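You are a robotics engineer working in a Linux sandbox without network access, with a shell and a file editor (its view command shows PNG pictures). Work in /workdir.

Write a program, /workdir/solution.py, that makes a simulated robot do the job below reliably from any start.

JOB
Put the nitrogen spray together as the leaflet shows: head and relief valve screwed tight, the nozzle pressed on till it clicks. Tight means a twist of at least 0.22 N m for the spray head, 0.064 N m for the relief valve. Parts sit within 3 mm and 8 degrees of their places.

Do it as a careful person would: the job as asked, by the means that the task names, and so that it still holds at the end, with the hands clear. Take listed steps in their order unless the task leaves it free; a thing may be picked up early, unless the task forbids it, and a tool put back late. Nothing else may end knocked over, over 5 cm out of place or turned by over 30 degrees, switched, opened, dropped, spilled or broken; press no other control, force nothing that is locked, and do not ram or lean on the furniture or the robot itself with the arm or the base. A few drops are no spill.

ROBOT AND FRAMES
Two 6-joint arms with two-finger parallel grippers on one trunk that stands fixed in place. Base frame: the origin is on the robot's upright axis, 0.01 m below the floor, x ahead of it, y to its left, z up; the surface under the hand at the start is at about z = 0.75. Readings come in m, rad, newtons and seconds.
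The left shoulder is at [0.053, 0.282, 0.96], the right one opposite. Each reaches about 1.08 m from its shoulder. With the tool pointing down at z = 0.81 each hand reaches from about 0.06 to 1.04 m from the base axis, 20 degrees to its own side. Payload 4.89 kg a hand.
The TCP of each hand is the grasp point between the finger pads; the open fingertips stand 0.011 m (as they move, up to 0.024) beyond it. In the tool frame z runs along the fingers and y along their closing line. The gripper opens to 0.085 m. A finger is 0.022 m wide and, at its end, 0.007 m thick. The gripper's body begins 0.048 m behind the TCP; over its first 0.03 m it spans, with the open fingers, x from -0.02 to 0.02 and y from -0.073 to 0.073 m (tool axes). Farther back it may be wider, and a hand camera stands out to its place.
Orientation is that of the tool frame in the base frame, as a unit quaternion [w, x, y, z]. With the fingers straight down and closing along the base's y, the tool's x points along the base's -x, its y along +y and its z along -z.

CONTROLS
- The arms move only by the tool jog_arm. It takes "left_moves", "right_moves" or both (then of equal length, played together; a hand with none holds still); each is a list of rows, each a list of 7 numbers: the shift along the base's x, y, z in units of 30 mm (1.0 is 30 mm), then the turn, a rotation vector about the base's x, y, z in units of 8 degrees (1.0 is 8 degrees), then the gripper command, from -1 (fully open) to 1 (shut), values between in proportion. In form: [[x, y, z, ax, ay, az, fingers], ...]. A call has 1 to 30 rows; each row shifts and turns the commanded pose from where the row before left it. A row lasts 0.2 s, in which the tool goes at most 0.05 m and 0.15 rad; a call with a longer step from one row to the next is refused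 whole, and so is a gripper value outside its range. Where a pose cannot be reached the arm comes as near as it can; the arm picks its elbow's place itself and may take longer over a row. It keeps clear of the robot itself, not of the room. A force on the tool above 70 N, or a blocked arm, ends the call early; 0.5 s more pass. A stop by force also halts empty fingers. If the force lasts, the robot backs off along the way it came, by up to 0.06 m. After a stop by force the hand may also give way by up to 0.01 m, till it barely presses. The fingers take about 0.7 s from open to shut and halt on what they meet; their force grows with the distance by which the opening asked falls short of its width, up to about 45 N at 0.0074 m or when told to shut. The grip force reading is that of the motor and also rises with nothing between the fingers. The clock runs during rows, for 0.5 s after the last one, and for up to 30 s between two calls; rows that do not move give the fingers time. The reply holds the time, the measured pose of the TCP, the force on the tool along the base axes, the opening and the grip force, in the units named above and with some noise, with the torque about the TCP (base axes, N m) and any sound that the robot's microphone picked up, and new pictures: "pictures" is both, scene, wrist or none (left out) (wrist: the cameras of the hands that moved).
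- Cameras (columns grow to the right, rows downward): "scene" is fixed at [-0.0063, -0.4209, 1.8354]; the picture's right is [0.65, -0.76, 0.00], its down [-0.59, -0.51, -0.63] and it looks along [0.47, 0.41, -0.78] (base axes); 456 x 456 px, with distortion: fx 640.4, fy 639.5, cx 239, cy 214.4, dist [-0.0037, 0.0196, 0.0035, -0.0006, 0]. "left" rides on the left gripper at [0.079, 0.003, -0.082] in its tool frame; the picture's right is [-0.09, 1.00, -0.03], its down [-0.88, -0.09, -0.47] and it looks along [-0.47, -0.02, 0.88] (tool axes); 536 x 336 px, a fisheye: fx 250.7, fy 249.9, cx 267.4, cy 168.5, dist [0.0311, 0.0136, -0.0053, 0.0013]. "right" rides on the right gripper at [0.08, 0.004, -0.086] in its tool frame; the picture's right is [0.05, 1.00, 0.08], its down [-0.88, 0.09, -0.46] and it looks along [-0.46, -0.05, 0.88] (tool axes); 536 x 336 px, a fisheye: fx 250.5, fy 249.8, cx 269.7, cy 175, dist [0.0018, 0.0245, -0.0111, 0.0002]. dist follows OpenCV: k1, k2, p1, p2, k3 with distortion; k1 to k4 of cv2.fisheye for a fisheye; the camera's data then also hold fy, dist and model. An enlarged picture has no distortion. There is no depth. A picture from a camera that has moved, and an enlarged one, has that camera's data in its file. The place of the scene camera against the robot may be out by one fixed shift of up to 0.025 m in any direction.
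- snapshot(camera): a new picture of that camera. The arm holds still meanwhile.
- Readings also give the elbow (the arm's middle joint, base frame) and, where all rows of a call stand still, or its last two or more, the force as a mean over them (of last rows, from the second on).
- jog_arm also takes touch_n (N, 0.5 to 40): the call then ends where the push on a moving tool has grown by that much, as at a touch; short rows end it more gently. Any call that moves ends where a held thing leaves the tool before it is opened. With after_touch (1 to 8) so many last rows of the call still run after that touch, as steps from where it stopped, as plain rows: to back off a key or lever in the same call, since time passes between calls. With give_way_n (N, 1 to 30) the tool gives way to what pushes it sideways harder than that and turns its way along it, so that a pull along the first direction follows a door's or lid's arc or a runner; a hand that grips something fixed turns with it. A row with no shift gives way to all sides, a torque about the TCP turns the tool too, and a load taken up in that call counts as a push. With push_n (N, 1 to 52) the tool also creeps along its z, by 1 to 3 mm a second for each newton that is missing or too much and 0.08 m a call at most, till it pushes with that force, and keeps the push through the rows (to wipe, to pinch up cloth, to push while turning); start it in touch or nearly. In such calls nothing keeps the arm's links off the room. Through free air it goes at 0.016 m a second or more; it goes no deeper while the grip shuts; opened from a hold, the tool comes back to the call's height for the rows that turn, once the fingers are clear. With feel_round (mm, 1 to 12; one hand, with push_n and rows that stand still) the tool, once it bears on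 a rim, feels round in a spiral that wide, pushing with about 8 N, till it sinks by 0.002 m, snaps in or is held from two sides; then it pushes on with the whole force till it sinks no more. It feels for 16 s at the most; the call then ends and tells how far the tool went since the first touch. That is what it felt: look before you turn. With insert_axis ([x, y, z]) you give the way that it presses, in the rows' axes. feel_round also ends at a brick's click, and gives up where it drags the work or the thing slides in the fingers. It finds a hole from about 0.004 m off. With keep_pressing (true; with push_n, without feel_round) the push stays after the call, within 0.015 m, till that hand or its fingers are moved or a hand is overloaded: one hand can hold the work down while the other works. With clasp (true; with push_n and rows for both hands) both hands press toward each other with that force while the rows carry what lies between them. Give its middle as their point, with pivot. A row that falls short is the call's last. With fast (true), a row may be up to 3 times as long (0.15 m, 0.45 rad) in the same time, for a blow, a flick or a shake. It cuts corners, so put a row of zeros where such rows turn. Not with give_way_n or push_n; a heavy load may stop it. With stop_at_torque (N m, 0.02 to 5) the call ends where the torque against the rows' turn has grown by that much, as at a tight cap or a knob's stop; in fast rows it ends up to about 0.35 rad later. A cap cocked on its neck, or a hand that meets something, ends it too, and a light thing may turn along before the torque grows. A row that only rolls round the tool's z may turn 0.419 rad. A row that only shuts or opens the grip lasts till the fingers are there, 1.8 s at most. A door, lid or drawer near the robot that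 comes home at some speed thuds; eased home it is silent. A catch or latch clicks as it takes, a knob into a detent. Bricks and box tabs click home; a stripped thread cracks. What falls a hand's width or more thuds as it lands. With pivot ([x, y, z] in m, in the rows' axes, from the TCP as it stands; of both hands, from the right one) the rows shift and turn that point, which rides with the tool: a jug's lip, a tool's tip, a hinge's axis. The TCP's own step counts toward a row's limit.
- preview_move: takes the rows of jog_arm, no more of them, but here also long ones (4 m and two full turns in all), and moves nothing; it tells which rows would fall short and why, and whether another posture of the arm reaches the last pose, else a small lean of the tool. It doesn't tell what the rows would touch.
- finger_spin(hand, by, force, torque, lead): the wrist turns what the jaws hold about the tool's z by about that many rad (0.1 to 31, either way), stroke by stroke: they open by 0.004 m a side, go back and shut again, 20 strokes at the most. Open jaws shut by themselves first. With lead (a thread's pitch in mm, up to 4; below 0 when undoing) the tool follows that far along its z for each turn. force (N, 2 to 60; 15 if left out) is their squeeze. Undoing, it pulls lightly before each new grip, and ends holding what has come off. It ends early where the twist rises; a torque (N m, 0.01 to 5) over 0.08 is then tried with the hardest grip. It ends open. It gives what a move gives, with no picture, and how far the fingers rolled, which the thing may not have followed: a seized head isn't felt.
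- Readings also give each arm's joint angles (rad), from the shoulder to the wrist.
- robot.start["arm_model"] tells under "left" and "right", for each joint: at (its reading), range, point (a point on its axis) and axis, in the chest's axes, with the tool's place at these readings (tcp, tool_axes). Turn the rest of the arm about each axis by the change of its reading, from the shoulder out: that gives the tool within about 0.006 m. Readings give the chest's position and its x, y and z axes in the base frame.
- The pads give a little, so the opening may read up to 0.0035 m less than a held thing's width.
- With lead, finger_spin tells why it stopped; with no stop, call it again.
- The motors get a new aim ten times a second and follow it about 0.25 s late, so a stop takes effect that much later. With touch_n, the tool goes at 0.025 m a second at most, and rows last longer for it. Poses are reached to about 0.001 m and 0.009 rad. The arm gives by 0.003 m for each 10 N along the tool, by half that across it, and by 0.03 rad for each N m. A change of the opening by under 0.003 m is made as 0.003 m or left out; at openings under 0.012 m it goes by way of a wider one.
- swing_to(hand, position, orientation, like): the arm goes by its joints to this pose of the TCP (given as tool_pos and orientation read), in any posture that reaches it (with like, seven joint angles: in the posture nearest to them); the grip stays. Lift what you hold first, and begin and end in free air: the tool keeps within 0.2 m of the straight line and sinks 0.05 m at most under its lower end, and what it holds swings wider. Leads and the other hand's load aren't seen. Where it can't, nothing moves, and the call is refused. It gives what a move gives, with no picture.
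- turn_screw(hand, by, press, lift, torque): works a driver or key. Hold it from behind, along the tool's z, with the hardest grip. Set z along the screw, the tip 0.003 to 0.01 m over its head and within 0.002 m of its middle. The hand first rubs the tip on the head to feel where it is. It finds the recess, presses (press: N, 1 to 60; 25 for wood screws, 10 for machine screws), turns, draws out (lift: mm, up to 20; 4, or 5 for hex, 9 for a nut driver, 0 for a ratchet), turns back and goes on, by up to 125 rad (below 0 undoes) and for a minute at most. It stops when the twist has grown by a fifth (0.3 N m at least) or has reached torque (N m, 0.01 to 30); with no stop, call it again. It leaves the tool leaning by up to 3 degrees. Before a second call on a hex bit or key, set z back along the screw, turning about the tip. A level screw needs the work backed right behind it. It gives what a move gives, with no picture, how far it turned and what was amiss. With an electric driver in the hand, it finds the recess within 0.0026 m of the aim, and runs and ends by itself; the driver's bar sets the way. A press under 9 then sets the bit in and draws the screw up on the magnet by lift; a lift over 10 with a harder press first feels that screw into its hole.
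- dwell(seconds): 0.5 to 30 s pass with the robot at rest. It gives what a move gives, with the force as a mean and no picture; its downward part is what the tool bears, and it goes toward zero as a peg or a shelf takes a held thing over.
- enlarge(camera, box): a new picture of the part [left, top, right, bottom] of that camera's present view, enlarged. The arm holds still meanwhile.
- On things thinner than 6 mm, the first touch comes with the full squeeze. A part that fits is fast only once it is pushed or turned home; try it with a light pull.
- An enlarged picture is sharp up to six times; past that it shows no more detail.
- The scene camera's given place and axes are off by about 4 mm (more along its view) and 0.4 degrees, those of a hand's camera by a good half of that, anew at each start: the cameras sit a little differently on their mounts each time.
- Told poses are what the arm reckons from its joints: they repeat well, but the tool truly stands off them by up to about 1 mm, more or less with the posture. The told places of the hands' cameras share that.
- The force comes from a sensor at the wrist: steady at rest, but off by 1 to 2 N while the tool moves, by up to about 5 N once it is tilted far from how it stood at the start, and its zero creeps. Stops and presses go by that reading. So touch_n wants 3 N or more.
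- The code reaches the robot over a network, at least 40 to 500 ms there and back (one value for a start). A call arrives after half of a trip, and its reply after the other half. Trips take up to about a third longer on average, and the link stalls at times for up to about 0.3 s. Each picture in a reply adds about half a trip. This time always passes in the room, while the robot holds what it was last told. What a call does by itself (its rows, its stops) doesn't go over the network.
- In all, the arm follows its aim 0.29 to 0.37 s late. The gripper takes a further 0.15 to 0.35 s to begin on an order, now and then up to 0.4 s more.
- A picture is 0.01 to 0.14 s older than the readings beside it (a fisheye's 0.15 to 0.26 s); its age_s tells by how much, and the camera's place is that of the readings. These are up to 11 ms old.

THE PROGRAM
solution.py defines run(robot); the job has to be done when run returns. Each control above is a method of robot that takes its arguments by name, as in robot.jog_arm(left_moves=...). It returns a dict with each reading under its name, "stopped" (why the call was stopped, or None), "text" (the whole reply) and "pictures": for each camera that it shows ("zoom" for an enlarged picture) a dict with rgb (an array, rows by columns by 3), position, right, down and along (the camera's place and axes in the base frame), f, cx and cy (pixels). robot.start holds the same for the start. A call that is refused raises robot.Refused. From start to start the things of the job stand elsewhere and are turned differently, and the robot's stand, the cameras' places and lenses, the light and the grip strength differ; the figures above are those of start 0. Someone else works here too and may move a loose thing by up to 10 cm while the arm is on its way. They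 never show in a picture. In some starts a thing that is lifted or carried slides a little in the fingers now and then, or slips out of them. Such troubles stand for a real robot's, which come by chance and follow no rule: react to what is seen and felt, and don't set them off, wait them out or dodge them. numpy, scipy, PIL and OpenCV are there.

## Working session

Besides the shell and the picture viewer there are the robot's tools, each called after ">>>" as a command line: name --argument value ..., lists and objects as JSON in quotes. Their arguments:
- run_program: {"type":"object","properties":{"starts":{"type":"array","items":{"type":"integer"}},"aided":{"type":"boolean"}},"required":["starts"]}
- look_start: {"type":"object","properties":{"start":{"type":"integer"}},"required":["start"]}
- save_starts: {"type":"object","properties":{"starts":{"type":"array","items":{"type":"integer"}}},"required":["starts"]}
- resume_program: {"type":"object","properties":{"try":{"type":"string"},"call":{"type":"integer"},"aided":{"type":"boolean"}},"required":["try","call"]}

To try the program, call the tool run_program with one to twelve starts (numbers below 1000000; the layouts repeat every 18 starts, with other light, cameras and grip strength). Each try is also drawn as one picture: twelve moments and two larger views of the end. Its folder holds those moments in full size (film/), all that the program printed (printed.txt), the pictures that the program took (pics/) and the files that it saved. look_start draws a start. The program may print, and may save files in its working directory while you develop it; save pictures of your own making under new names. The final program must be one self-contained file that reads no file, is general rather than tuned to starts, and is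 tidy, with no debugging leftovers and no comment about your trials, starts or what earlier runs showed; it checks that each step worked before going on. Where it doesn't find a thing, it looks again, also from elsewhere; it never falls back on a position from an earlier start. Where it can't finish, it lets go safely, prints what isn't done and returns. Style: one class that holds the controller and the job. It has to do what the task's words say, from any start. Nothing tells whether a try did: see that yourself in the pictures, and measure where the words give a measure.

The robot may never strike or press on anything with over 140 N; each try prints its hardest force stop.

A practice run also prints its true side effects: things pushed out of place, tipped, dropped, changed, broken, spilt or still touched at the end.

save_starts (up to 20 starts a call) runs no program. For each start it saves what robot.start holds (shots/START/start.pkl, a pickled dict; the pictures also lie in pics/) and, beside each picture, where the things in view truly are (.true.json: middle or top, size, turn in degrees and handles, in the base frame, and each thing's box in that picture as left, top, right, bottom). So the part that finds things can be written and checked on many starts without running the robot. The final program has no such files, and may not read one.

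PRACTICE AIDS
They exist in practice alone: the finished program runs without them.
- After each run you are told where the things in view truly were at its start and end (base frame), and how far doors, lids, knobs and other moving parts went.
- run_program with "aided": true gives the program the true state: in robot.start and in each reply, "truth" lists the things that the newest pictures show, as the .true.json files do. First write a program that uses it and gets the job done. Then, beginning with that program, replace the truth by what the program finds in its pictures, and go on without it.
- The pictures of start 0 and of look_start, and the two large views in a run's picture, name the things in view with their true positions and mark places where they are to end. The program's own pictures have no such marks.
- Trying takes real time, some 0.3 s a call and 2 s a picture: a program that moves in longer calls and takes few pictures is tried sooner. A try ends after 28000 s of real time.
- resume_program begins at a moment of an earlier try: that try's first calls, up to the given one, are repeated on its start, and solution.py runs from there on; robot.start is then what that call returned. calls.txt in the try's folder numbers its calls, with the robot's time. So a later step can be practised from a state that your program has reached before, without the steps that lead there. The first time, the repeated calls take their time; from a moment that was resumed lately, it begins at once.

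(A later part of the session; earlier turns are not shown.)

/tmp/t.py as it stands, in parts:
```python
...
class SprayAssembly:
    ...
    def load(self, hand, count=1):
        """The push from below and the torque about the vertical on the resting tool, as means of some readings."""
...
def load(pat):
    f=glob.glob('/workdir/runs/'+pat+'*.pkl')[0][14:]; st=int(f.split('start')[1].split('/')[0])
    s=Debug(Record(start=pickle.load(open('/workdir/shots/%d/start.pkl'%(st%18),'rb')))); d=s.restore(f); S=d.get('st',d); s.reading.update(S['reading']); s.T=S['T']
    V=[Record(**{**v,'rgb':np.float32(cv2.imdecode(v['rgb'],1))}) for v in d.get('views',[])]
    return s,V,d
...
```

```bash
cd /workdir; for s in 72 73 74 75 76 77 78 79 80 82 83; do echo "== $s"; grep -h "TRUE" runs/054_start$s/log.txt | tail -3 | python3 -c "
import sys,re
for l in sys.stdin:
    d={m[0]:(m[1],float(m[2])) for m in re.findall(r'(\w+) (\[[^\]]*\]) yaw (-?[\d.]+)',l)}
    if 'head' in d and 'canister' in d: print(l[:11],(d['head'][1]-d['canister'][1])%360,end=' | ')
print()"; done; cat dev/dbg.py
```

```text
== 72
 248  528s  299.0 |  421  921s  299.0 |  530 1173s  299.0 | 
== 73
 311  693s  35.0 |  439  990s  35.0 |  491 1098s  34.0 | 
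== 74
 261  554s  272.0 |  389  813s  272.0 |  441  907s  272.0 | 
== 75
 279  613s  137.0 |  401  867s  137.0 |  455  980s  137.0 | 
== 76
 247  534s  309.0 |  389  866s  309.0 |  496 1094s  309.0 | 
== 77
 285  633s  142.0 |  434  954s  141.0 |  502 1093s  141.0 | 
== 78
 330  756s  298.0 |  460 1043s  298.0 |  512 1151s  298.0 | 
== 79
 262  577s  46.0 |  387  869s  46.0 |  451 1004s  45.0 | 
== 80
 241  499s  82.0 |  360  759s  82.0 |  415  851s  82.0 | 
== 82
 249  588s  206.0 |  429  998s  206.0 |  499 1157s  206.0 | 
== 83
 246  566s  217.0 |  368  891s  217.0 |  440 1067s  217.0 | 

import pickle, time, traceback
np.set_printoptions(precision=4, suppress=True, linewidth=190)
NAMES=dict(ring='sealing ring',tube='dip tube',head='spray head',valve='relief valve',nozzle='spray nozzle',canister='spray canister')
CEN=dict(ring=(0,0,2.5),tube=(0,0,58),head=(0,5.2,28),valve=(0,0,11),nozzle=(15.2,0,23.8),canister=(0,0,60.5))
LIMIT=760
def mm(v): return '['+' '.join('%.1f'%(1000*x) for x in np.ravel(v))+']'
def draw(s,v,items,size=300,txt=''):
    k=2; im=cv2.resize(np.clip(v.rgb*115/np.median(v.rgb),0,255).astype(np.uint8),None,fx=k,fy=k); A=[]
    for name,pose in items:
        r=s.edges(v,s.outline(v,name,pose),pose,0); px=(s.project(v,placed(pose,r[:,:3]))+.5)*k-.5; e=s.misfit(v,pose,r)
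        for p,ok,x in zip(px,r[:,6],e): cv2.circle(im,tuple((p*8).astype(int)),20,(0,255,0) if ok and abs(x)<2 else (255,0,255),-1,cv2.LINE_AA,3)
    im=cv2.resize(im,(size,size),interpolation=cv2.INTER_AREA); cv2.putText(im,txt,(3,12),0,.45,(255,255,0)); return im
class Debug(SprayAssembly):
    def __init__(s,robot):
        super().__init__(robot); s.T={t['name']:t for t in robot.start.get('truth') or []}; s.n=0; s.V=[]; s.k=0; s.fits=[]
    def p(s,*a): print('%4d %4.0fs'%(s.n,s.reading['time_s']),*a,file=open('log.txt','a'),flush=True)
    def state(s): return pickle.loads(pickle.dumps(s.state0()))
    def state0(s): return dict(reading={k:v for k,v in s.reading.items() if k!='pictures'},arms={h:Record(**{**vars(a),'lens':{**a.lens,'rgb':np.zeros(a.lens['rgb'].shape[:2]+(0,))}}) for h,a in s.arms.items()},scale=s.scale,poses=dict(s.poses),leaflet=s.leaflet,solids=dict(s.solids),shapes=dict(s.shapes),fitted=dict(s.fitted),T=s.T)
    def dump(s,tag,items,st,**kw):
        s.k+=1; f='%02d_%s'%(s.k,tag); V=s.V[-6:]
        pickle.dump(dict(st=st,views=[{**vars(v),'tints':{},'camera':v.cam0,'rgb':cv2.imencode('.jpg',v.rgb.round().astype(np.uint8),[1,97,7,0x111111])[1]} for v in V],**kw),open(f+'.pkl','wb'))
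        if V: cv2.imwrite(f+'.jpg',np.hstack([draw(s,v,items,400,f) for v in V])[...,::-1])
        return f
    def call(s,control,**a):
        r=super().call(control,**a); s.n+=1
        if s.n==LIMIT: raise RuntimeError('TEST LIMIT')
        for t in r.get('truth') or []: s.T[t['name']]=t
        if s.trace is not None: s.trace.append((-np.degrees(turn_between(s.t0,s.tool(s.th))[2]),r[s.th+'_wrist_torque'][2]))
        if r['stopped'] and 'as much as was asked' not in r['stopped'] and 'torque grew' not in r['stopped']: s.p('STOP',r['stopped'][:110])
        ex=[l for l in r['text'].split('\n') if not l.startswith(('left','right','chest','time_s','taken')) and 'times; it has' not in l and 'stops so far' not in l and l!=r['stopped']]
        if ex: s.p('TEXT',ex)
        return r
    def zoom(s,*a):
        v=super().zoom(*a); v.cam0=v.camera; s.V.append(v); return v
    def fit(s,name,*a,**k):
        f=super().fit(name,*a,**k); s.fits.append((name,f,len(a)<4 and not k)); return f
    def err(s,name,pose):
        t=s.T.get(NAMES[name]); o='at %s ax %s'%(pose[:3,3].round(3),pose[:3,2].round(2))
        return o+(' err %s tilt %s'%(mm(placed(pose,s.metres(CEN[name]))-t['centre']),t['tilt']) if t else '')
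    def st(s,h,tag=''):
        r=s.reading; s.p(tag,s.tool(h)[:3,3],'yaw %.1f'%np.degrees(bearing(s.tool(h)[:3,0])),'F',r[h+'_contact_force'],'T',r[h+'_wrist_torque'],'w',r[h+'_gripper_width'],r[h+'_finger_force'])
    def overview(s,c):
        s.V=[]; r=super().overview(c); s.p('overview',len(r),s.dump('overview',[],s.state())); return r
    def calibrate(s,h,views):
        r=super().calibrate(h,views); t=s.T.get('spray canister'); s.p('cal',h,r,t and mm(r[:3]-[*t['centre'][:2],t['foot_top_z'][1]]),mm(s.arms[h].correction[:3,3])); return r
    def inspect(s,name,near,expected=None):
        s.V=[]; s.fits=[]; st=s.state(); r=super().inspect(name,near,expected)
        F=sorted([f for n,f,full in s.fits if full and n==name],key=lambda f:-f.match)
        f=s.dump('inspect_'+name,[(name,F[0].pose)] if F else [],st,name=name,near=near,expected=expected)
        alt=[g.match for g in F if g.pose[:3,2]@F[0].pose[:3,2]<.8]
        s.p(f,r,*(['m %.2f alt %.2f'%(F[0].match,max(alt+[0])),s.err(name,F[0].pose)] if F else ['nothing near',near])); return r
    def route(s,h,g):
        r=super().route(h,g)
        if r is None: s.p('no route',h,g[:3,3],s.clearance(h,np.array([s.tool(h),g])))
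        return r
    def pick(s,name,way):
        s.V=[]; s.fits=[]; st=s.state(); p0=s.poses[name]; r=super().pick(name,way); F=max([f for n,f,_ in s.fits if n==name],key=lambda f:f.match)
        s.p(s.dump('pick_'+name,[(name,F.pose)],st,way=way),r,way.hand,'tilt %.0f cam %.1f open %.0f'%(np.degrees(np.arcsin(-way.hold[2,2])),way.hold[2,0],way.opening*1000),'m %.2f'%F.match,'moved',mm((F.pose-p0)[:3,3]),'w',s.width(way.hand),s.reading[way.hand+'_finger_force']); return r
    def take_aim(s,h):
        s.V=[]; s.fits=[]; st=pickle.loads(pickle.dumps(s.state())); n=s.arms[h].held; p0=s.held_pose(h); c0=s.poses['canister']; r=super().take_aim(h); p=s.held_pose(h)
        s.p(s.dump('aim_'+n,[(n,p),('canister',s.poses['canister'])],st,hand=h),r,'can',[round(float(f.match),2) for k,f,_ in s.fits if k=='canister'],mm((s.poses['canister']-c0)[:2,3]),s.dz,'part',[round(float(f.match),2) for k,f,full in s.fits if k==n and full],mm((p-p0)[:3,3]@s.tool(h)[:3,:3]),'%.1fdeg'%np.degrees(norm(turn_between(p,p0)))); return r
    def rise(s,h,by,**o):
        r=super().rise(h,by,**o); n=s.arms[h].held
        if by<0 and n and 'touch_n' in o: s.p('  touch' if r else '  no touch',n,mm((s.held_pose(h)-s.seat(n,'loose'))[:3,3]))
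        return r
    def put_down(s,h):
        n=s.arms[h].held; super().put_down(h); s.p('put down',n,s.poses[n][:3,3])
    def mount(s,n):
        super().mount(n); s.p('MOUNTED',n,mm((s.poses[n]-s.seat(n,'loose'))[:3,3]),'cpu %.0f'%time.process_time()); pickle.dump(s.state(),open('state_%d.pkl'%s.n,'wb'))

    def run_down(s,h,thread,angle,free):
        a=s.tool(h); r0=s.posture(h,a[None]).roll[0]; r=super().run_down(h,thread,angle,free); b=s.tool(h)
        s.p('  run',h,r,'%.0f of %.0f'%(np.degrees(s.posture(h,b[None]).roll[0]-r0),np.degrees(angle)),'z %.1f'%((a[2,3]-s.floor)/s.scale*1000),mm((b-a)[:3,3]),'F',s.reading[h+'_contact_force'],'T',s.reading[h+'_wrist_torque'],'w',s.width(h)); return r
    def tighten(s,h,thread,angle,free,m):
        s.trace=[]; s.th=h; s.t0=s.tool(h); r=super().tighten(h,thread,angle,free,m); T=s.trace; s.trace=None
        s.p('  tighten %.3f'%r,'zero %.3f'%free.torque,' '.join('%.0f'%(100*(t-free.torque)) for a,t in T),'%.0fdeg'%T[-1][0],'F',s.reading[h+'_contact_force'],mm((s.tool(h)-s.t0)[:3,3])); return r
    trace=None; dz=None
    def is_home(s,n):
        r=super().is_home(n); s.p('HOME',n,r,mm((s.poses[n]-s.seat(n,'home'))[:3,3]),'%.1f'%np.degrees(turn_between(s.poses[n],s.seat(n,'home'))[2])); s.tr('canister','head',n) if n!='head' else s.tr('canister',n); return r
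    def fit_part(s,n):
        super().fit_part(n); s.p('DONE',n); pickle.dump(s.state(),open('state_%d.pkl'%s.n,'wb'))
    def press(s,n):
        s.p('press: off %.0f'%np.degrees(turn_between(s.poses[n],s.seat(n,'home'))[2])); r=super().press(n); s.p('pressed',r); return r
    def track_canister(s,views,needed=1):
        c0=s.poses['canister']; k=len(s.fits); r=super().track_canister(views,needed); c=s.poses['canister']
        s.dz=r and round(1000*r.too_high,1)
        if len(views)==1 and not s.arms[views[0].hand].held:
            s.V=views; t=s.T.get('spray canister')
            s.p('  ',s.dump('track',[('canister',c)],s.state()),[round(float(f.match),2) for _,f,_ in s.fits[k:]],mm((c-c0)[:2,3]),'%.1fdeg'%np.degrees(turn_between(c0,c)[2]),t and (t['yaw'],t['tilt']))
        return r
    def lower_to(s,h,g):
        r=super().lower_to(h,g); d=(s.tool(h)-g)[:3,3]
        if not r or norm(d)>.0012: s.p('  lower',r,mm(d),s.reading[h+'_contact_force'])
        return r
    def shove(s,n):
        mv=s.move
        def move(h,*a,**k):
            if k.get('touch_n')==8: s.st(h,'  shove %s from h=%.1f z=%s'%(n,1000*s.pad_height(s.tool(h)[None],0)[0],s.tool(h)[:3,2].round(2)))
            r=mv(h,*a,**k)
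            if k.get('touch_n')==8:
                s.st(h,'  shove to '+r[:70]); s.V=[]; s.zoom(h,s.tool(h)[:3,3],.1); s.dump('shove_'+n,[],s.state())
            return r
        s.move=move; super().shove(n); del s.move
    def dislodge(s,n):
        s.p('DISLODGE',n); super().dislodge(n); s.p('  dislodged',s.poses[n][:3,3])
    def fetch(s,n):
        g=s.grip
        def grip(h,o):
            r=g(h,o); s.st(h,'  fetch grip %.3f z=%s'%(o,s.tool(h)[:3,2].round(2))); return r
        s.grip=grip; r=super().fetch(n); del s.grip; return r
    def close_on(s,h,w):
        r=super().close_on(h,w); F=s.reading[h+'_contact_force']
        if not r or norm(np.array(F))>7: s.p('  close',r,'%.1f'%(w*1000),s.width(h),F)
        return r
    def restore(s,f):
        d=pickle.load(open('/workdir/runs/'+f,'rb')); st=d.get('st',d)
        for k in 'arms scale poses leaflet solids shapes fitted'.split(): setattr(s,k,st[k])
        return d
    def tr(s,*ns):
        s.p('  TRUE',*['%s %s yaw %s tilt %s %s|'%(n,t['centre'],t['yaw'],t['tilt'],t['foot_top_z']) for n in ns for t in [s.T.get(NAMES[n])] if t])
def resumed(robot,f):
    st=int(f.split('start')[1].split('/')[0]); real=robot.start
    first=pickle.load(open('/workdir/shots/%d/start.pkl'%(st%18),'rb'))
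    s=Debug(Record(start=first)); s.robot=robot; s.reading.update(real); s.T={}; return s,s.restore(f)
```

```bash
cd /workdir; for r in 048_start68 049_start70 050_start68 051_start68 052_start68 053_start68; do echo "== $r"; ls runs/$r | tr '\n' ' '; echo; cat runs/$r/printed.txt 2>/dev/null | cut -c1-260 | head -24; done
```

```text
== 048_start68
calls.txt film film.png pics printed.txt solution.py 
yaw canister/head/valve [-94.0, -115.0, 95.0]
UNDO valve 0.11 0.11 0.07 0.11 0.09 0.10 0.10 0.10 0.07 0.09 0.08 0.07
yaw canister/head/valve [-91.0, -111.0, 119.0]
UNDO head 0.20 0.18 0.18 0.15 0.20 0.15 0.13 0.11 0.14 0.12
yaw canister/head/valve [-88.0, -101.0, 129.0]
== 049_start70
calls.txt film film.png pics printed.txt solution.py 
yaw canister/head/valve [-82.0, 3.0, 107.0]
UNDO valve 0.11 0.10 0.12 0.09 0.12 0.12 0.10 0.08 0.11 0.06 0.06 0.06
yaw canister/head/valve [-80.0, 6.0, 129.0]
UNDO head 0.33 0.34 0.34 0.20 0.18 0.17 0.14 0.12 0.09 0.06
yaw canister/head/valve [-77.0, 16.0, 139.0]
== 050_start68
calls.txt film film.png printed.txt solution.py 
right [-6.8, -1.3, 44.9] [-0.23, 0.15, 0.42]
still 0.5:0.21 0.6:0.12 0.7:0.07 0.8:0.03 0.8:0.02
still long 0.8:0.01 0.8:0.01 0.8:0.01
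on 1.2:0.36 1.4:0.17 1.5:0.09
on 2.0:0.39 2.4:0.21 2.5:0.10
on 3.0:0.40 3.3:0.22 3.6:0.11
on 3.9:0.42 4.4:0.20 4.5:0.12
on 5.0:0.39 5.3:0.22 5.5:0.12
back 5.7:0.07 5.4:-0.18 5.1:-0.36 4.6:-0.34 4.2:-0.37 3.7:-0.32 3.1:-0.34 2.6:-0.34 2.3:-0.35 1.7:-0.34 1.3:-0.33 0.8:-0.35 0.2:-0.33 -0.2:-0.43 -0.7:-0.34 -1.3:-0.32 -1.8:-0.38 -2.3:-0.35 -3.0:-0.33 -3.5:-0.32
on, resting -3.3:0.11 -2.8:0.20 -1.6:0.28 -0.6:0.26 0.3:0.32 1.4:0.34 2.3:0.34 3.2:0.32 4.3:0.34 5.2:0.34
== 051_start68
calls.txt curve.pkl film film.png pics printed.txt solution.py 
29
== 052_start68
calls.txt curve.pkl film film.png pics printed.txt solution.py 
{'right': (array([3.5779, 0.4363]), array([2.1817, 5.3233])), 'left': (array([2.7925, 0.    ]), array([2.8798, 0.    ]))}
namespace(push=np.float64(0.0625), torque=np.float64(-0.00375)) 0.0504
-20 -20 -19 -18 -18 -17 -16 -15 -14 -14 -13 -12 -11 -10 -9 -10 -12 -13 -14 -16 -17 -18 -19 -21 -21 -23 -23 -24 -24 -25 -25 -26 -26 -26 -27 -27 -27 -27 -26 -26 -25 -25 -23 -22 -22 -20 -19 -18 -16
== 053_start68
calls.txt curve.pkl film film.png pics printed.txt solution.py 
{'right': (array([3.5779, 0.4363]), array([2.1817, 5.3233])), 'left': (array([2.7925, 0.    ]), array([2.8798, 0.    ]))}
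namespace(push=np.float64(0.5375), torque=np.float64(-0.00875)) 0.0504
-21 -21 -23 -24 -24 -26 -27 -26 -27 -28 -28 -29 -29 -29 -30 -31 -31 -31 -31 -31 -32 -31 -32 -31 -31 -31 -30 -30 -29 -30 -30 -29 -29 -29 -28 -28 -27 -24 -23
```

```bash
cd /workdir/dev; for f in t9.py t10.py t11.py; do echo "## $f"; cat $f; done; grep -h "  run \|tighten" ../runs/054_start82/log.txt ../runs/054_start72/log.txt | cut -c1-200
```

```text
## t9.py

def run(robot):
    s,_=resumed(robot,'044_start50/state_248.pkl'); h,o='right','left'
    try:
        s.arms[h].opening=0; s.arms[o].opening=s.width(o)
        p=s.tool(h)[:3,3].copy(); p[2]=s.floor+s.metres(108)
        P,S,C=s.viewpoints(o,p,0.2,(28,),['canister','ring','tube','head'])
        print(s.go_to_best(o,P,0.3*s.effort(o,P)+3*C+5*abs(S[:,2])))
        D=[]
        def step(deg,push,rest=0):
            r=robot.jog_arm(**{h+'_moves':[[0,0,0,0,0,-deg/8,1]]+[[0,0,0,0,0,0,1]]*rest},push_n=push); s.reading.update(r)
            if 'heard' in r['text']: print([l for l in r['text'].split('\n') if 'heard' in l],len(D))
            T=r[h+'_wrist_torque'];F=r[h+'_contact_force']; v=s.zoom(o,p,.1)
            D.append(dict(deg=deg,push=push,T=T,F=F,t=r['time_s'],tool=s.tool(h),cam=v.camera,f=v.f,mid=v.middle,im=cv2.imencode('.png',v.rgb.round().astype(np.uint8))[1]))
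        step(0,45,5)
        for deg,push,n in ((-1.5,45,18),(1.5,45,30),(-2,45,22),(0,18,3),(1.5,18,22),(-1.5,18,16)):
            for k in range(n): step(deg,push)
        pickle.dump(dict(D=D,scale=s.scale,floor=s.floor),open('curve.pkl','wb'))
    except Exception: print(traceback.format_exc(limit=-2))
## t10.py

def run(robot):
    T={t['name']:t for t in robot.start.get('truth') or []}
    s,_=resumed(robot,'044_start50/state_398.pkl'); h,o='right','left'
    s.T=T; s.track_canister=lambda *a:True
    def sync():
        s.call('snapshot',camera='scene'); s.fitted={}
        for n in ('canister','ring','head','valve'):
            t=s.T[NAMES[n]]; P=spun(np.eye(4),radians(t['yaw'])); s.note(n,shifted(P,np.array(t['centre'])-placed(P,s.metres(CEN[n]))))
        s.solids.pop('tube',None)
    try:
        sync(); print({k:s.strokes('head',k,2,pi/2)[1:] for k in s.nearer_first(s.poses['head'][:3,3])})
        poses,back,on=s.strokes('head',h,2,pi/2)
        free=s.take_hold('head',h,poses[np.minimum(back,on+1).argmax()],8); print(free,s.width(h))
        p=s.tool(h)[:3,3].copy(); p[2]=s.floor+s.metres(108)
        P,S,C=s.viewpoints(o,p,0.2,(28,),['canister','ring','tube','head'])
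        s.go_to_best(o,P,0.3*s.effort(o,P)+3*C+5*abs(S[:,2])+2*S[:,0])
        D=[]
        def step(deg,push,rest=0):
            r=robot.jog_arm(**{h+'_moves':[[0,0,0,0,0,-deg/8,1]]+[[0,0,0,0,0,0,1]]*rest},push_n=push); s.reading.update(r)
            if 'heard' in r['text']: print([l for l in r['text'].split('\n') if 'heard' in l],len(D))
            T=r[h+'_wrist_torque'];F=r[h+'_contact_force']; v=s.zoom(o,p,.1)
            D.append(dict(deg=deg,push=push,T=T,F=F,t=r['time_s'],tool=s.tool(h),cam=v.camera,f=v.f,mid=v.middle,rel=s.T['spray head']['yaw']-s.T['spray canister']['yaw'],im=cv2.imencode('.png',v.rgb.round().astype(np.uint8))[1]))
        step(0,45,5)
        for deg,push,n in ((-1,45,14),(1.5,45,20),(-1.5,45,14)):
            for k in range(n): step(deg,push)
        print(*[int(x['rel']) for x in D])
        pickle.dump(dict(D=D,scale=s.scale,floor=s.floor),open('curve.pkl','wb'))
    except Exception: print(traceback.format_exc(limit=-2))
## t11.py

def run(robot):
    T={t['name']:t for t in robot.start.get('truth') or []}
    s,_=resumed(robot,'044_start50/state_398.pkl'); h,o='right','left'
    s.T=T; s.track_canister=lambda *a:True
    def sync():
        s.call('snapshot',camera='scene'); s.fitted={}
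        for n in ('canister','ring','head','valve'):
            t=s.T[NAMES[n]]; P=spun(np.eye(4),radians(t['yaw'])); s.note(n,shifted(P,np.array(t['centre'])-placed(P,s.metres(CEN[n]))))
        s.solids.pop('tube',None)
    try:
        sync(); print({k:s.strokes('head',k,2,pi/2)[1:] for k in s.nearer_first(s.poses['head'][:3,3])})
        poses,back,on=s.strokes('head',h,2,pi/2)
        free=s.take_hold('head',h,poses[np.minimum(back,on+1).argmax()],8); print(free,s.width(h))
        p=s.tool(h)[:3,3].copy(); p[2]=s.floor+s.metres(108)
        P,S,C=s.viewpoints(o,p,0.2,(28,),['canister','ring','tube','head'])
        s.go_to_best(o,P,0.3*s.effort(o,P)+3*C+5*abs(S[:,2])+2*S[:,0])
        D=[]
        def step(deg,push,rest=0):
            r=robot.jog_arm(**{h+'_moves':[[0,0,0,0,0,-deg/8,1]]+[[0,0,0,0,0,0,1]]*rest},push_n=push); s.reading.update(r)
            if 'heard' in r['text']: print([l for l in r['text'].split('\n') if 'heard' in l],len(D))
            T=r[h+'_wrist_torque'];F=r[h+'_contact_force']; v=s.zoom(o,p,.1)
            D.append(dict(deg=deg,push=push,T=T,F=F,t=r['time_s'],tool=s.tool(h),cam=v.camera,f=v.f,mid=v.middle,rel=s.T['spray head']['yaw']-s.T['spray canister']['yaw'],im=cv2.imencode('.png',v.rgb.round().astype(np.uint8))[1]))
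        step(0,45,5)
        for deg,push,n in ((2,45,10),(3,52,10),(-2,45,18)):
            for k in range(n): step(deg,push)
        print(*[int(x['rel']) for x in D])
        pickle.dump(dict(D=D,scale=s.scale,floor=s.floor),open('curve.pkl','wb'))
    except Exception: print(traceback.format_exc(limit=-2))
 200  484s   run right False 255 of 255 z 169.4 [0.9 0.5 -1.5] F [-0.6, 1.3, 15.3] T [-0.06, 0.19, 0.02] w 0.0524
 211  514s   run right False 180 of 180 z 167.5 [0.3 0.1 -1.4] F [-2.2, -0.1, 16.0] T [-0.36, 0.06, 0.04] w 0.0524
 220  542s   run right True 180 of 180 z 166.6 [0.5 0.2 -1.2] F [0.2, 0.2, 0.4] T [-0.05, 0.03, -0.04] w 0.0524
 238  569s   tighten 0.802 zero -0.002 -6 23 35 44 59 72 84 10deg F [-3.9, 0.1, 44.9] [0.5 1.2 -2.4]
 362  840s   run right False 325 of 325 z 190.5 [0.0 0.5 -1.0] F [1.0, 1.3, 7.0] T [-0.07, -0.05, 0.01] w 0.0173
 374  881s   run right False 324 of 325 z 189.8 [0.1 0.8 -1.5] F [-1.8, 0.0, 9.0] T [-0.12, -0.14, 0.02] w 0.0173
 385  921s   run right False 324 of 325 z 189.0 [-0.1 0.3 -1.3] F [-1.7, -0.1, 8.2] T [-0.05, -0.04, 0.0] w 0.0173
 395  950s   run right True 157 of 325 z 188.0 [-0.5 0.1 -0.5] F [-0.6, -0.3, 0.3] T [0.0, -0.09, -0.07] w 0.0173
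 419  982s   tighten 0.190 zero 0.000 1 8 7 10 10 9 12 11 11 11 23 19deg F [0.1, 0.2, 11.2] [0.3 0.6 -0.3]
 195  414s   run left False 180 of 180 z 168.2 [0.6 -0.5 -1.3] F [-0.4, 1.4, 14.7] T [0.38, 0.25, 0.04] w 0.0534
 204  441s   run left False 180 of 180 z 167.2 [0.8 -0.6 -1.2] F [0.7, 0.4, 15.5] T [-0.15, 0.13, 0.01] w 0.0534
 214  470s   run left False 180 of 180 z 165.9 [1.6 -0.4 -1.2] F [1.8, -1.9, 15.4] T [-0.2, -0.2, 0.03] w 0.0534
 222  488s   run left True 53 of 180 z 165.0 [0.3 -0.5 -0.4] F [1.3, -1.1, 0.7] T [-0.02, -0.03, -0.02] w 0.0534
 238  511s   tighten 0.792 zero -0.002 4 55 52 83 4deg F [-3.4, 4.4, 45.0] [1.2 -0.6 -3.0]
 348  764s   run left False 330 of 330 z 189.8 [-0.3 -0.3 -0.9] F [-0.9, -0.8, 6.5] T [0.13, 0.06, 0.01] w 0.0175
 360  806s   run left False 330 of 330 z 188.3 [0.4 0.1 -0.7] F [-1.2, 0.3, 7.5] T [0.09, 0.07, 0.02] w 0.0175
 377  854s   run left False 330 of 330 z 187.3 [0.5 -0.9 -1.2] F [-1.3, -0.6, 7.4] T [0.06, -0.1, 0.02] w 0.0175
 388  880s   run left True 63 of 330 z 186.8 [0.0 -0.3 -0.2] F [-0.6, -1.0, 0.5] T [0.05, -0.01, -0.03] w 0.0175
 411  906s   tighten 0.105 zero 0.012 -1 7 7 8 10 10 8 13 13 12 18deg F [0.6, -2.4, 11.0] [-0.3 -0.1 -0.1]
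```

```bash
cd /workdir/dev; cat curve.py; cat o.sh; python3 - <<'E'
import pickle,numpy as np
for r in ('051','052','053'):
    d=pickle.load(open(f'/workdir/runs/{r}_start68/curve.pkl','rb'))['D']
    t0=d[0]['tool']
    print(r,' '.join('%s%.0f:%.0f'%(('[%d]'%x['rel']) if 'rel' in x else '',-np.degrees(np.arctan2((x['tool'][:3,:3]@t0[:3,:3].T)[1,0],(x['tool'][:3,:3]@t0[:3,:3].T)[0,0])),100*x['T'][2]) for x in d))
E
```

```text
import pickle,cv2,numpy as np,sys
from scipy import ndimage
d=pickle.load(open(sys.argv[1],'rb')); D=d['D']; sc=d['scale']/1000
a0=np.arctan2(*(D[0]['cam'][:2,3]-D[0]['tool'][:2,3])[::-1]); A=a0+np.radians(np.arange(-40,40,.1))
def un(x,r,z0,z1):
    im=cv2.imdecode(x['im'],1).astype(np.float32).mean(2); Zs=d['floor']+sc*np.arange(z0,z1,.2); c=x['tool'][:3,3]
    P=np.stack(np.broadcast_arrays(c[0]+r*sc*np.cos(A),c[1]+r*sc*np.sin(A),Zs[:,None]),-1); q=(P-x['cam'][:3,3])@x['cam'][:3,:3]
    u=cv2.remap(im,np.float32(x['mid']+x['f']*q[...,:2]/q[...,2:]),None,cv2.INTER_LINEAR); return u-ndimage.gaussian_filter1d(u,30,axis=1)
def sh(a,b,c):
    R=range(c-25,c+26); return R[np.argmax([max((a[5:-5,60:-60]*b[5+j:len(b)-5+j,60+k:len(A)-60+k]).sum() for j in (-2,0,2)) for k in R])]*.1
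C=[un(x,29,45,80) for x in D]; H=[un(x,28.2,114,138) for x in D]; c=h=0; last=None
for i in range(1,len(D)):
    c-=sh(C[i-1],C[i],0); h-=sh(H[i-1],H[i],0); k=(D[i]['deg'],D[i]['push'])
    if k!=last: print('\n',k,'can %.1f head %.1f'%(c,h),end=': '); last=k
    print('%.1f:%.0f'%(h-c,100*D[i]['T'][2]),end=' ')
#!/bin/bash
cd /workdir; cat dev/m[0-8].py dev/dbg.py dev/off.py - > /tmp/t.py; mkdir -p /tmp/off; cd /tmp/off; OMP_NUM_THREADS=1 OPENBLAS_NUM_THREADS=1 python3 /tmp/t.py
051 0:0 -1:-47 -2:-32 -4:-22 -5:-18 -7:-14 -9:-11 -10:-9 -12:-9 -13:-9 -15:-8 -16:-8 -18:-9 -19:-9 -21:-7 -21:-7 -21:-3 -21:0 -21:2 -21:3 -19:3 -18:3 -16:3 -15:2 -13:1 -12:3 -10:4 -9:4 -7:9 -6:13 -5:18 -3:27 -2:39 -1:44 1:57 2:67 3:72 5:71 6:79 8:84 9:88 11:80 12:94 14:101 15:90 17:99 18:93 20:99 21:94 21:-25 21:-82 18:-88 17:-101 15:-90 12:-72 10:-63 8:-40 5:-25 3:-15 1:-13 -1:-8 -3:-8 -5:-10 -7:-10 -9:-10 -11:-9 -13:-10 -15:-10 -17:-9 -19:-8 -21:-10 -21:-8 -21:-5 -21:-6 -20:1 -18:2 -17:2 -15:2 -14:2 -12:3 -11:4 -9:3 -8:3 -6:2 -4:2 -3:2 -2:3 -0:2 1:4 3:7 4:11 5:12 7:25 8:33 10:38 11:45 11:-40 10:-39 8:-20 6:-19 4:-15 3:-10 2:-7 -0:-7 -2:-7 -3:-8 -4:-6 -6:-7 -7:-6 -9:-8 -10:-7 -12:-8
052 [-20]-0:1 [-20]-0:-25 [-19]-2:-26 [-18]-3:-25 [-18]-4:-25 [-17]-4:-18 [-16]-6:-20 [-15]-7:-15 [-14]-8:-16 [-14]-9:-13 [-13]-10:-12 [-12]-11:-12 [-11]-12:-11 [-10]-13:-8 [-9]-14:-9 [-10]-13:1 [-12]-11:3 [-13]-10:6 [-14]-8:8 [-16]-7:12 [-17]-6:17 [-18]-4:18 [-19]-3:22 [-21]-1:30 [-21]0:38 [-23]2:42 [-23]3:40 [-24]4:54 [-24]6:57 [-25]7:68 [-25]8:62 [-26]10:71 [-26]11:82 [-26]13:81 [-27]14:84 [-27]15:-5 [-27]14:-65 [-27]13:-71 [-26]11:-73 [-26]10:-73 [-25]8:-70 [-25]7:-61 [-23]5:-55 [-22]3:-50 [-22]2:-36 [-20]-0:-31 [-19]-1:-27 [-18]-3:-21 [-16]-5:-18
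053 [-21]0:-2 [-21]1:35 [-23]3:42 [-24]5:45 [-24]7:60 [-26]9:74 [-27]10:77 [-26]12:78 [-27]14:81 [-28]16:99 [-28]18:101 [-29]22:76 [-29]25:28 [-29]27:108 [-30]30:125 [-31]33:125 [-31]36:125 [-31]39:109 [-31]42:104 [-31]47:5 [-32]49:37 [-31]49:-38 [-32]47:-73 [-31]46:-84 [-31]44:-92 [-31]42:-88 [-30]40:-90 [-30]38:-89 [-29]36:-101 [-30]34:-102 [-30]32:-89 [-29]30:-101 [-29]28:-93 [-29]26:-99 [-28]24:-101 [-28]22:-96 [-27]20:-77 [-24]17:-65 [-23]15:-56
```

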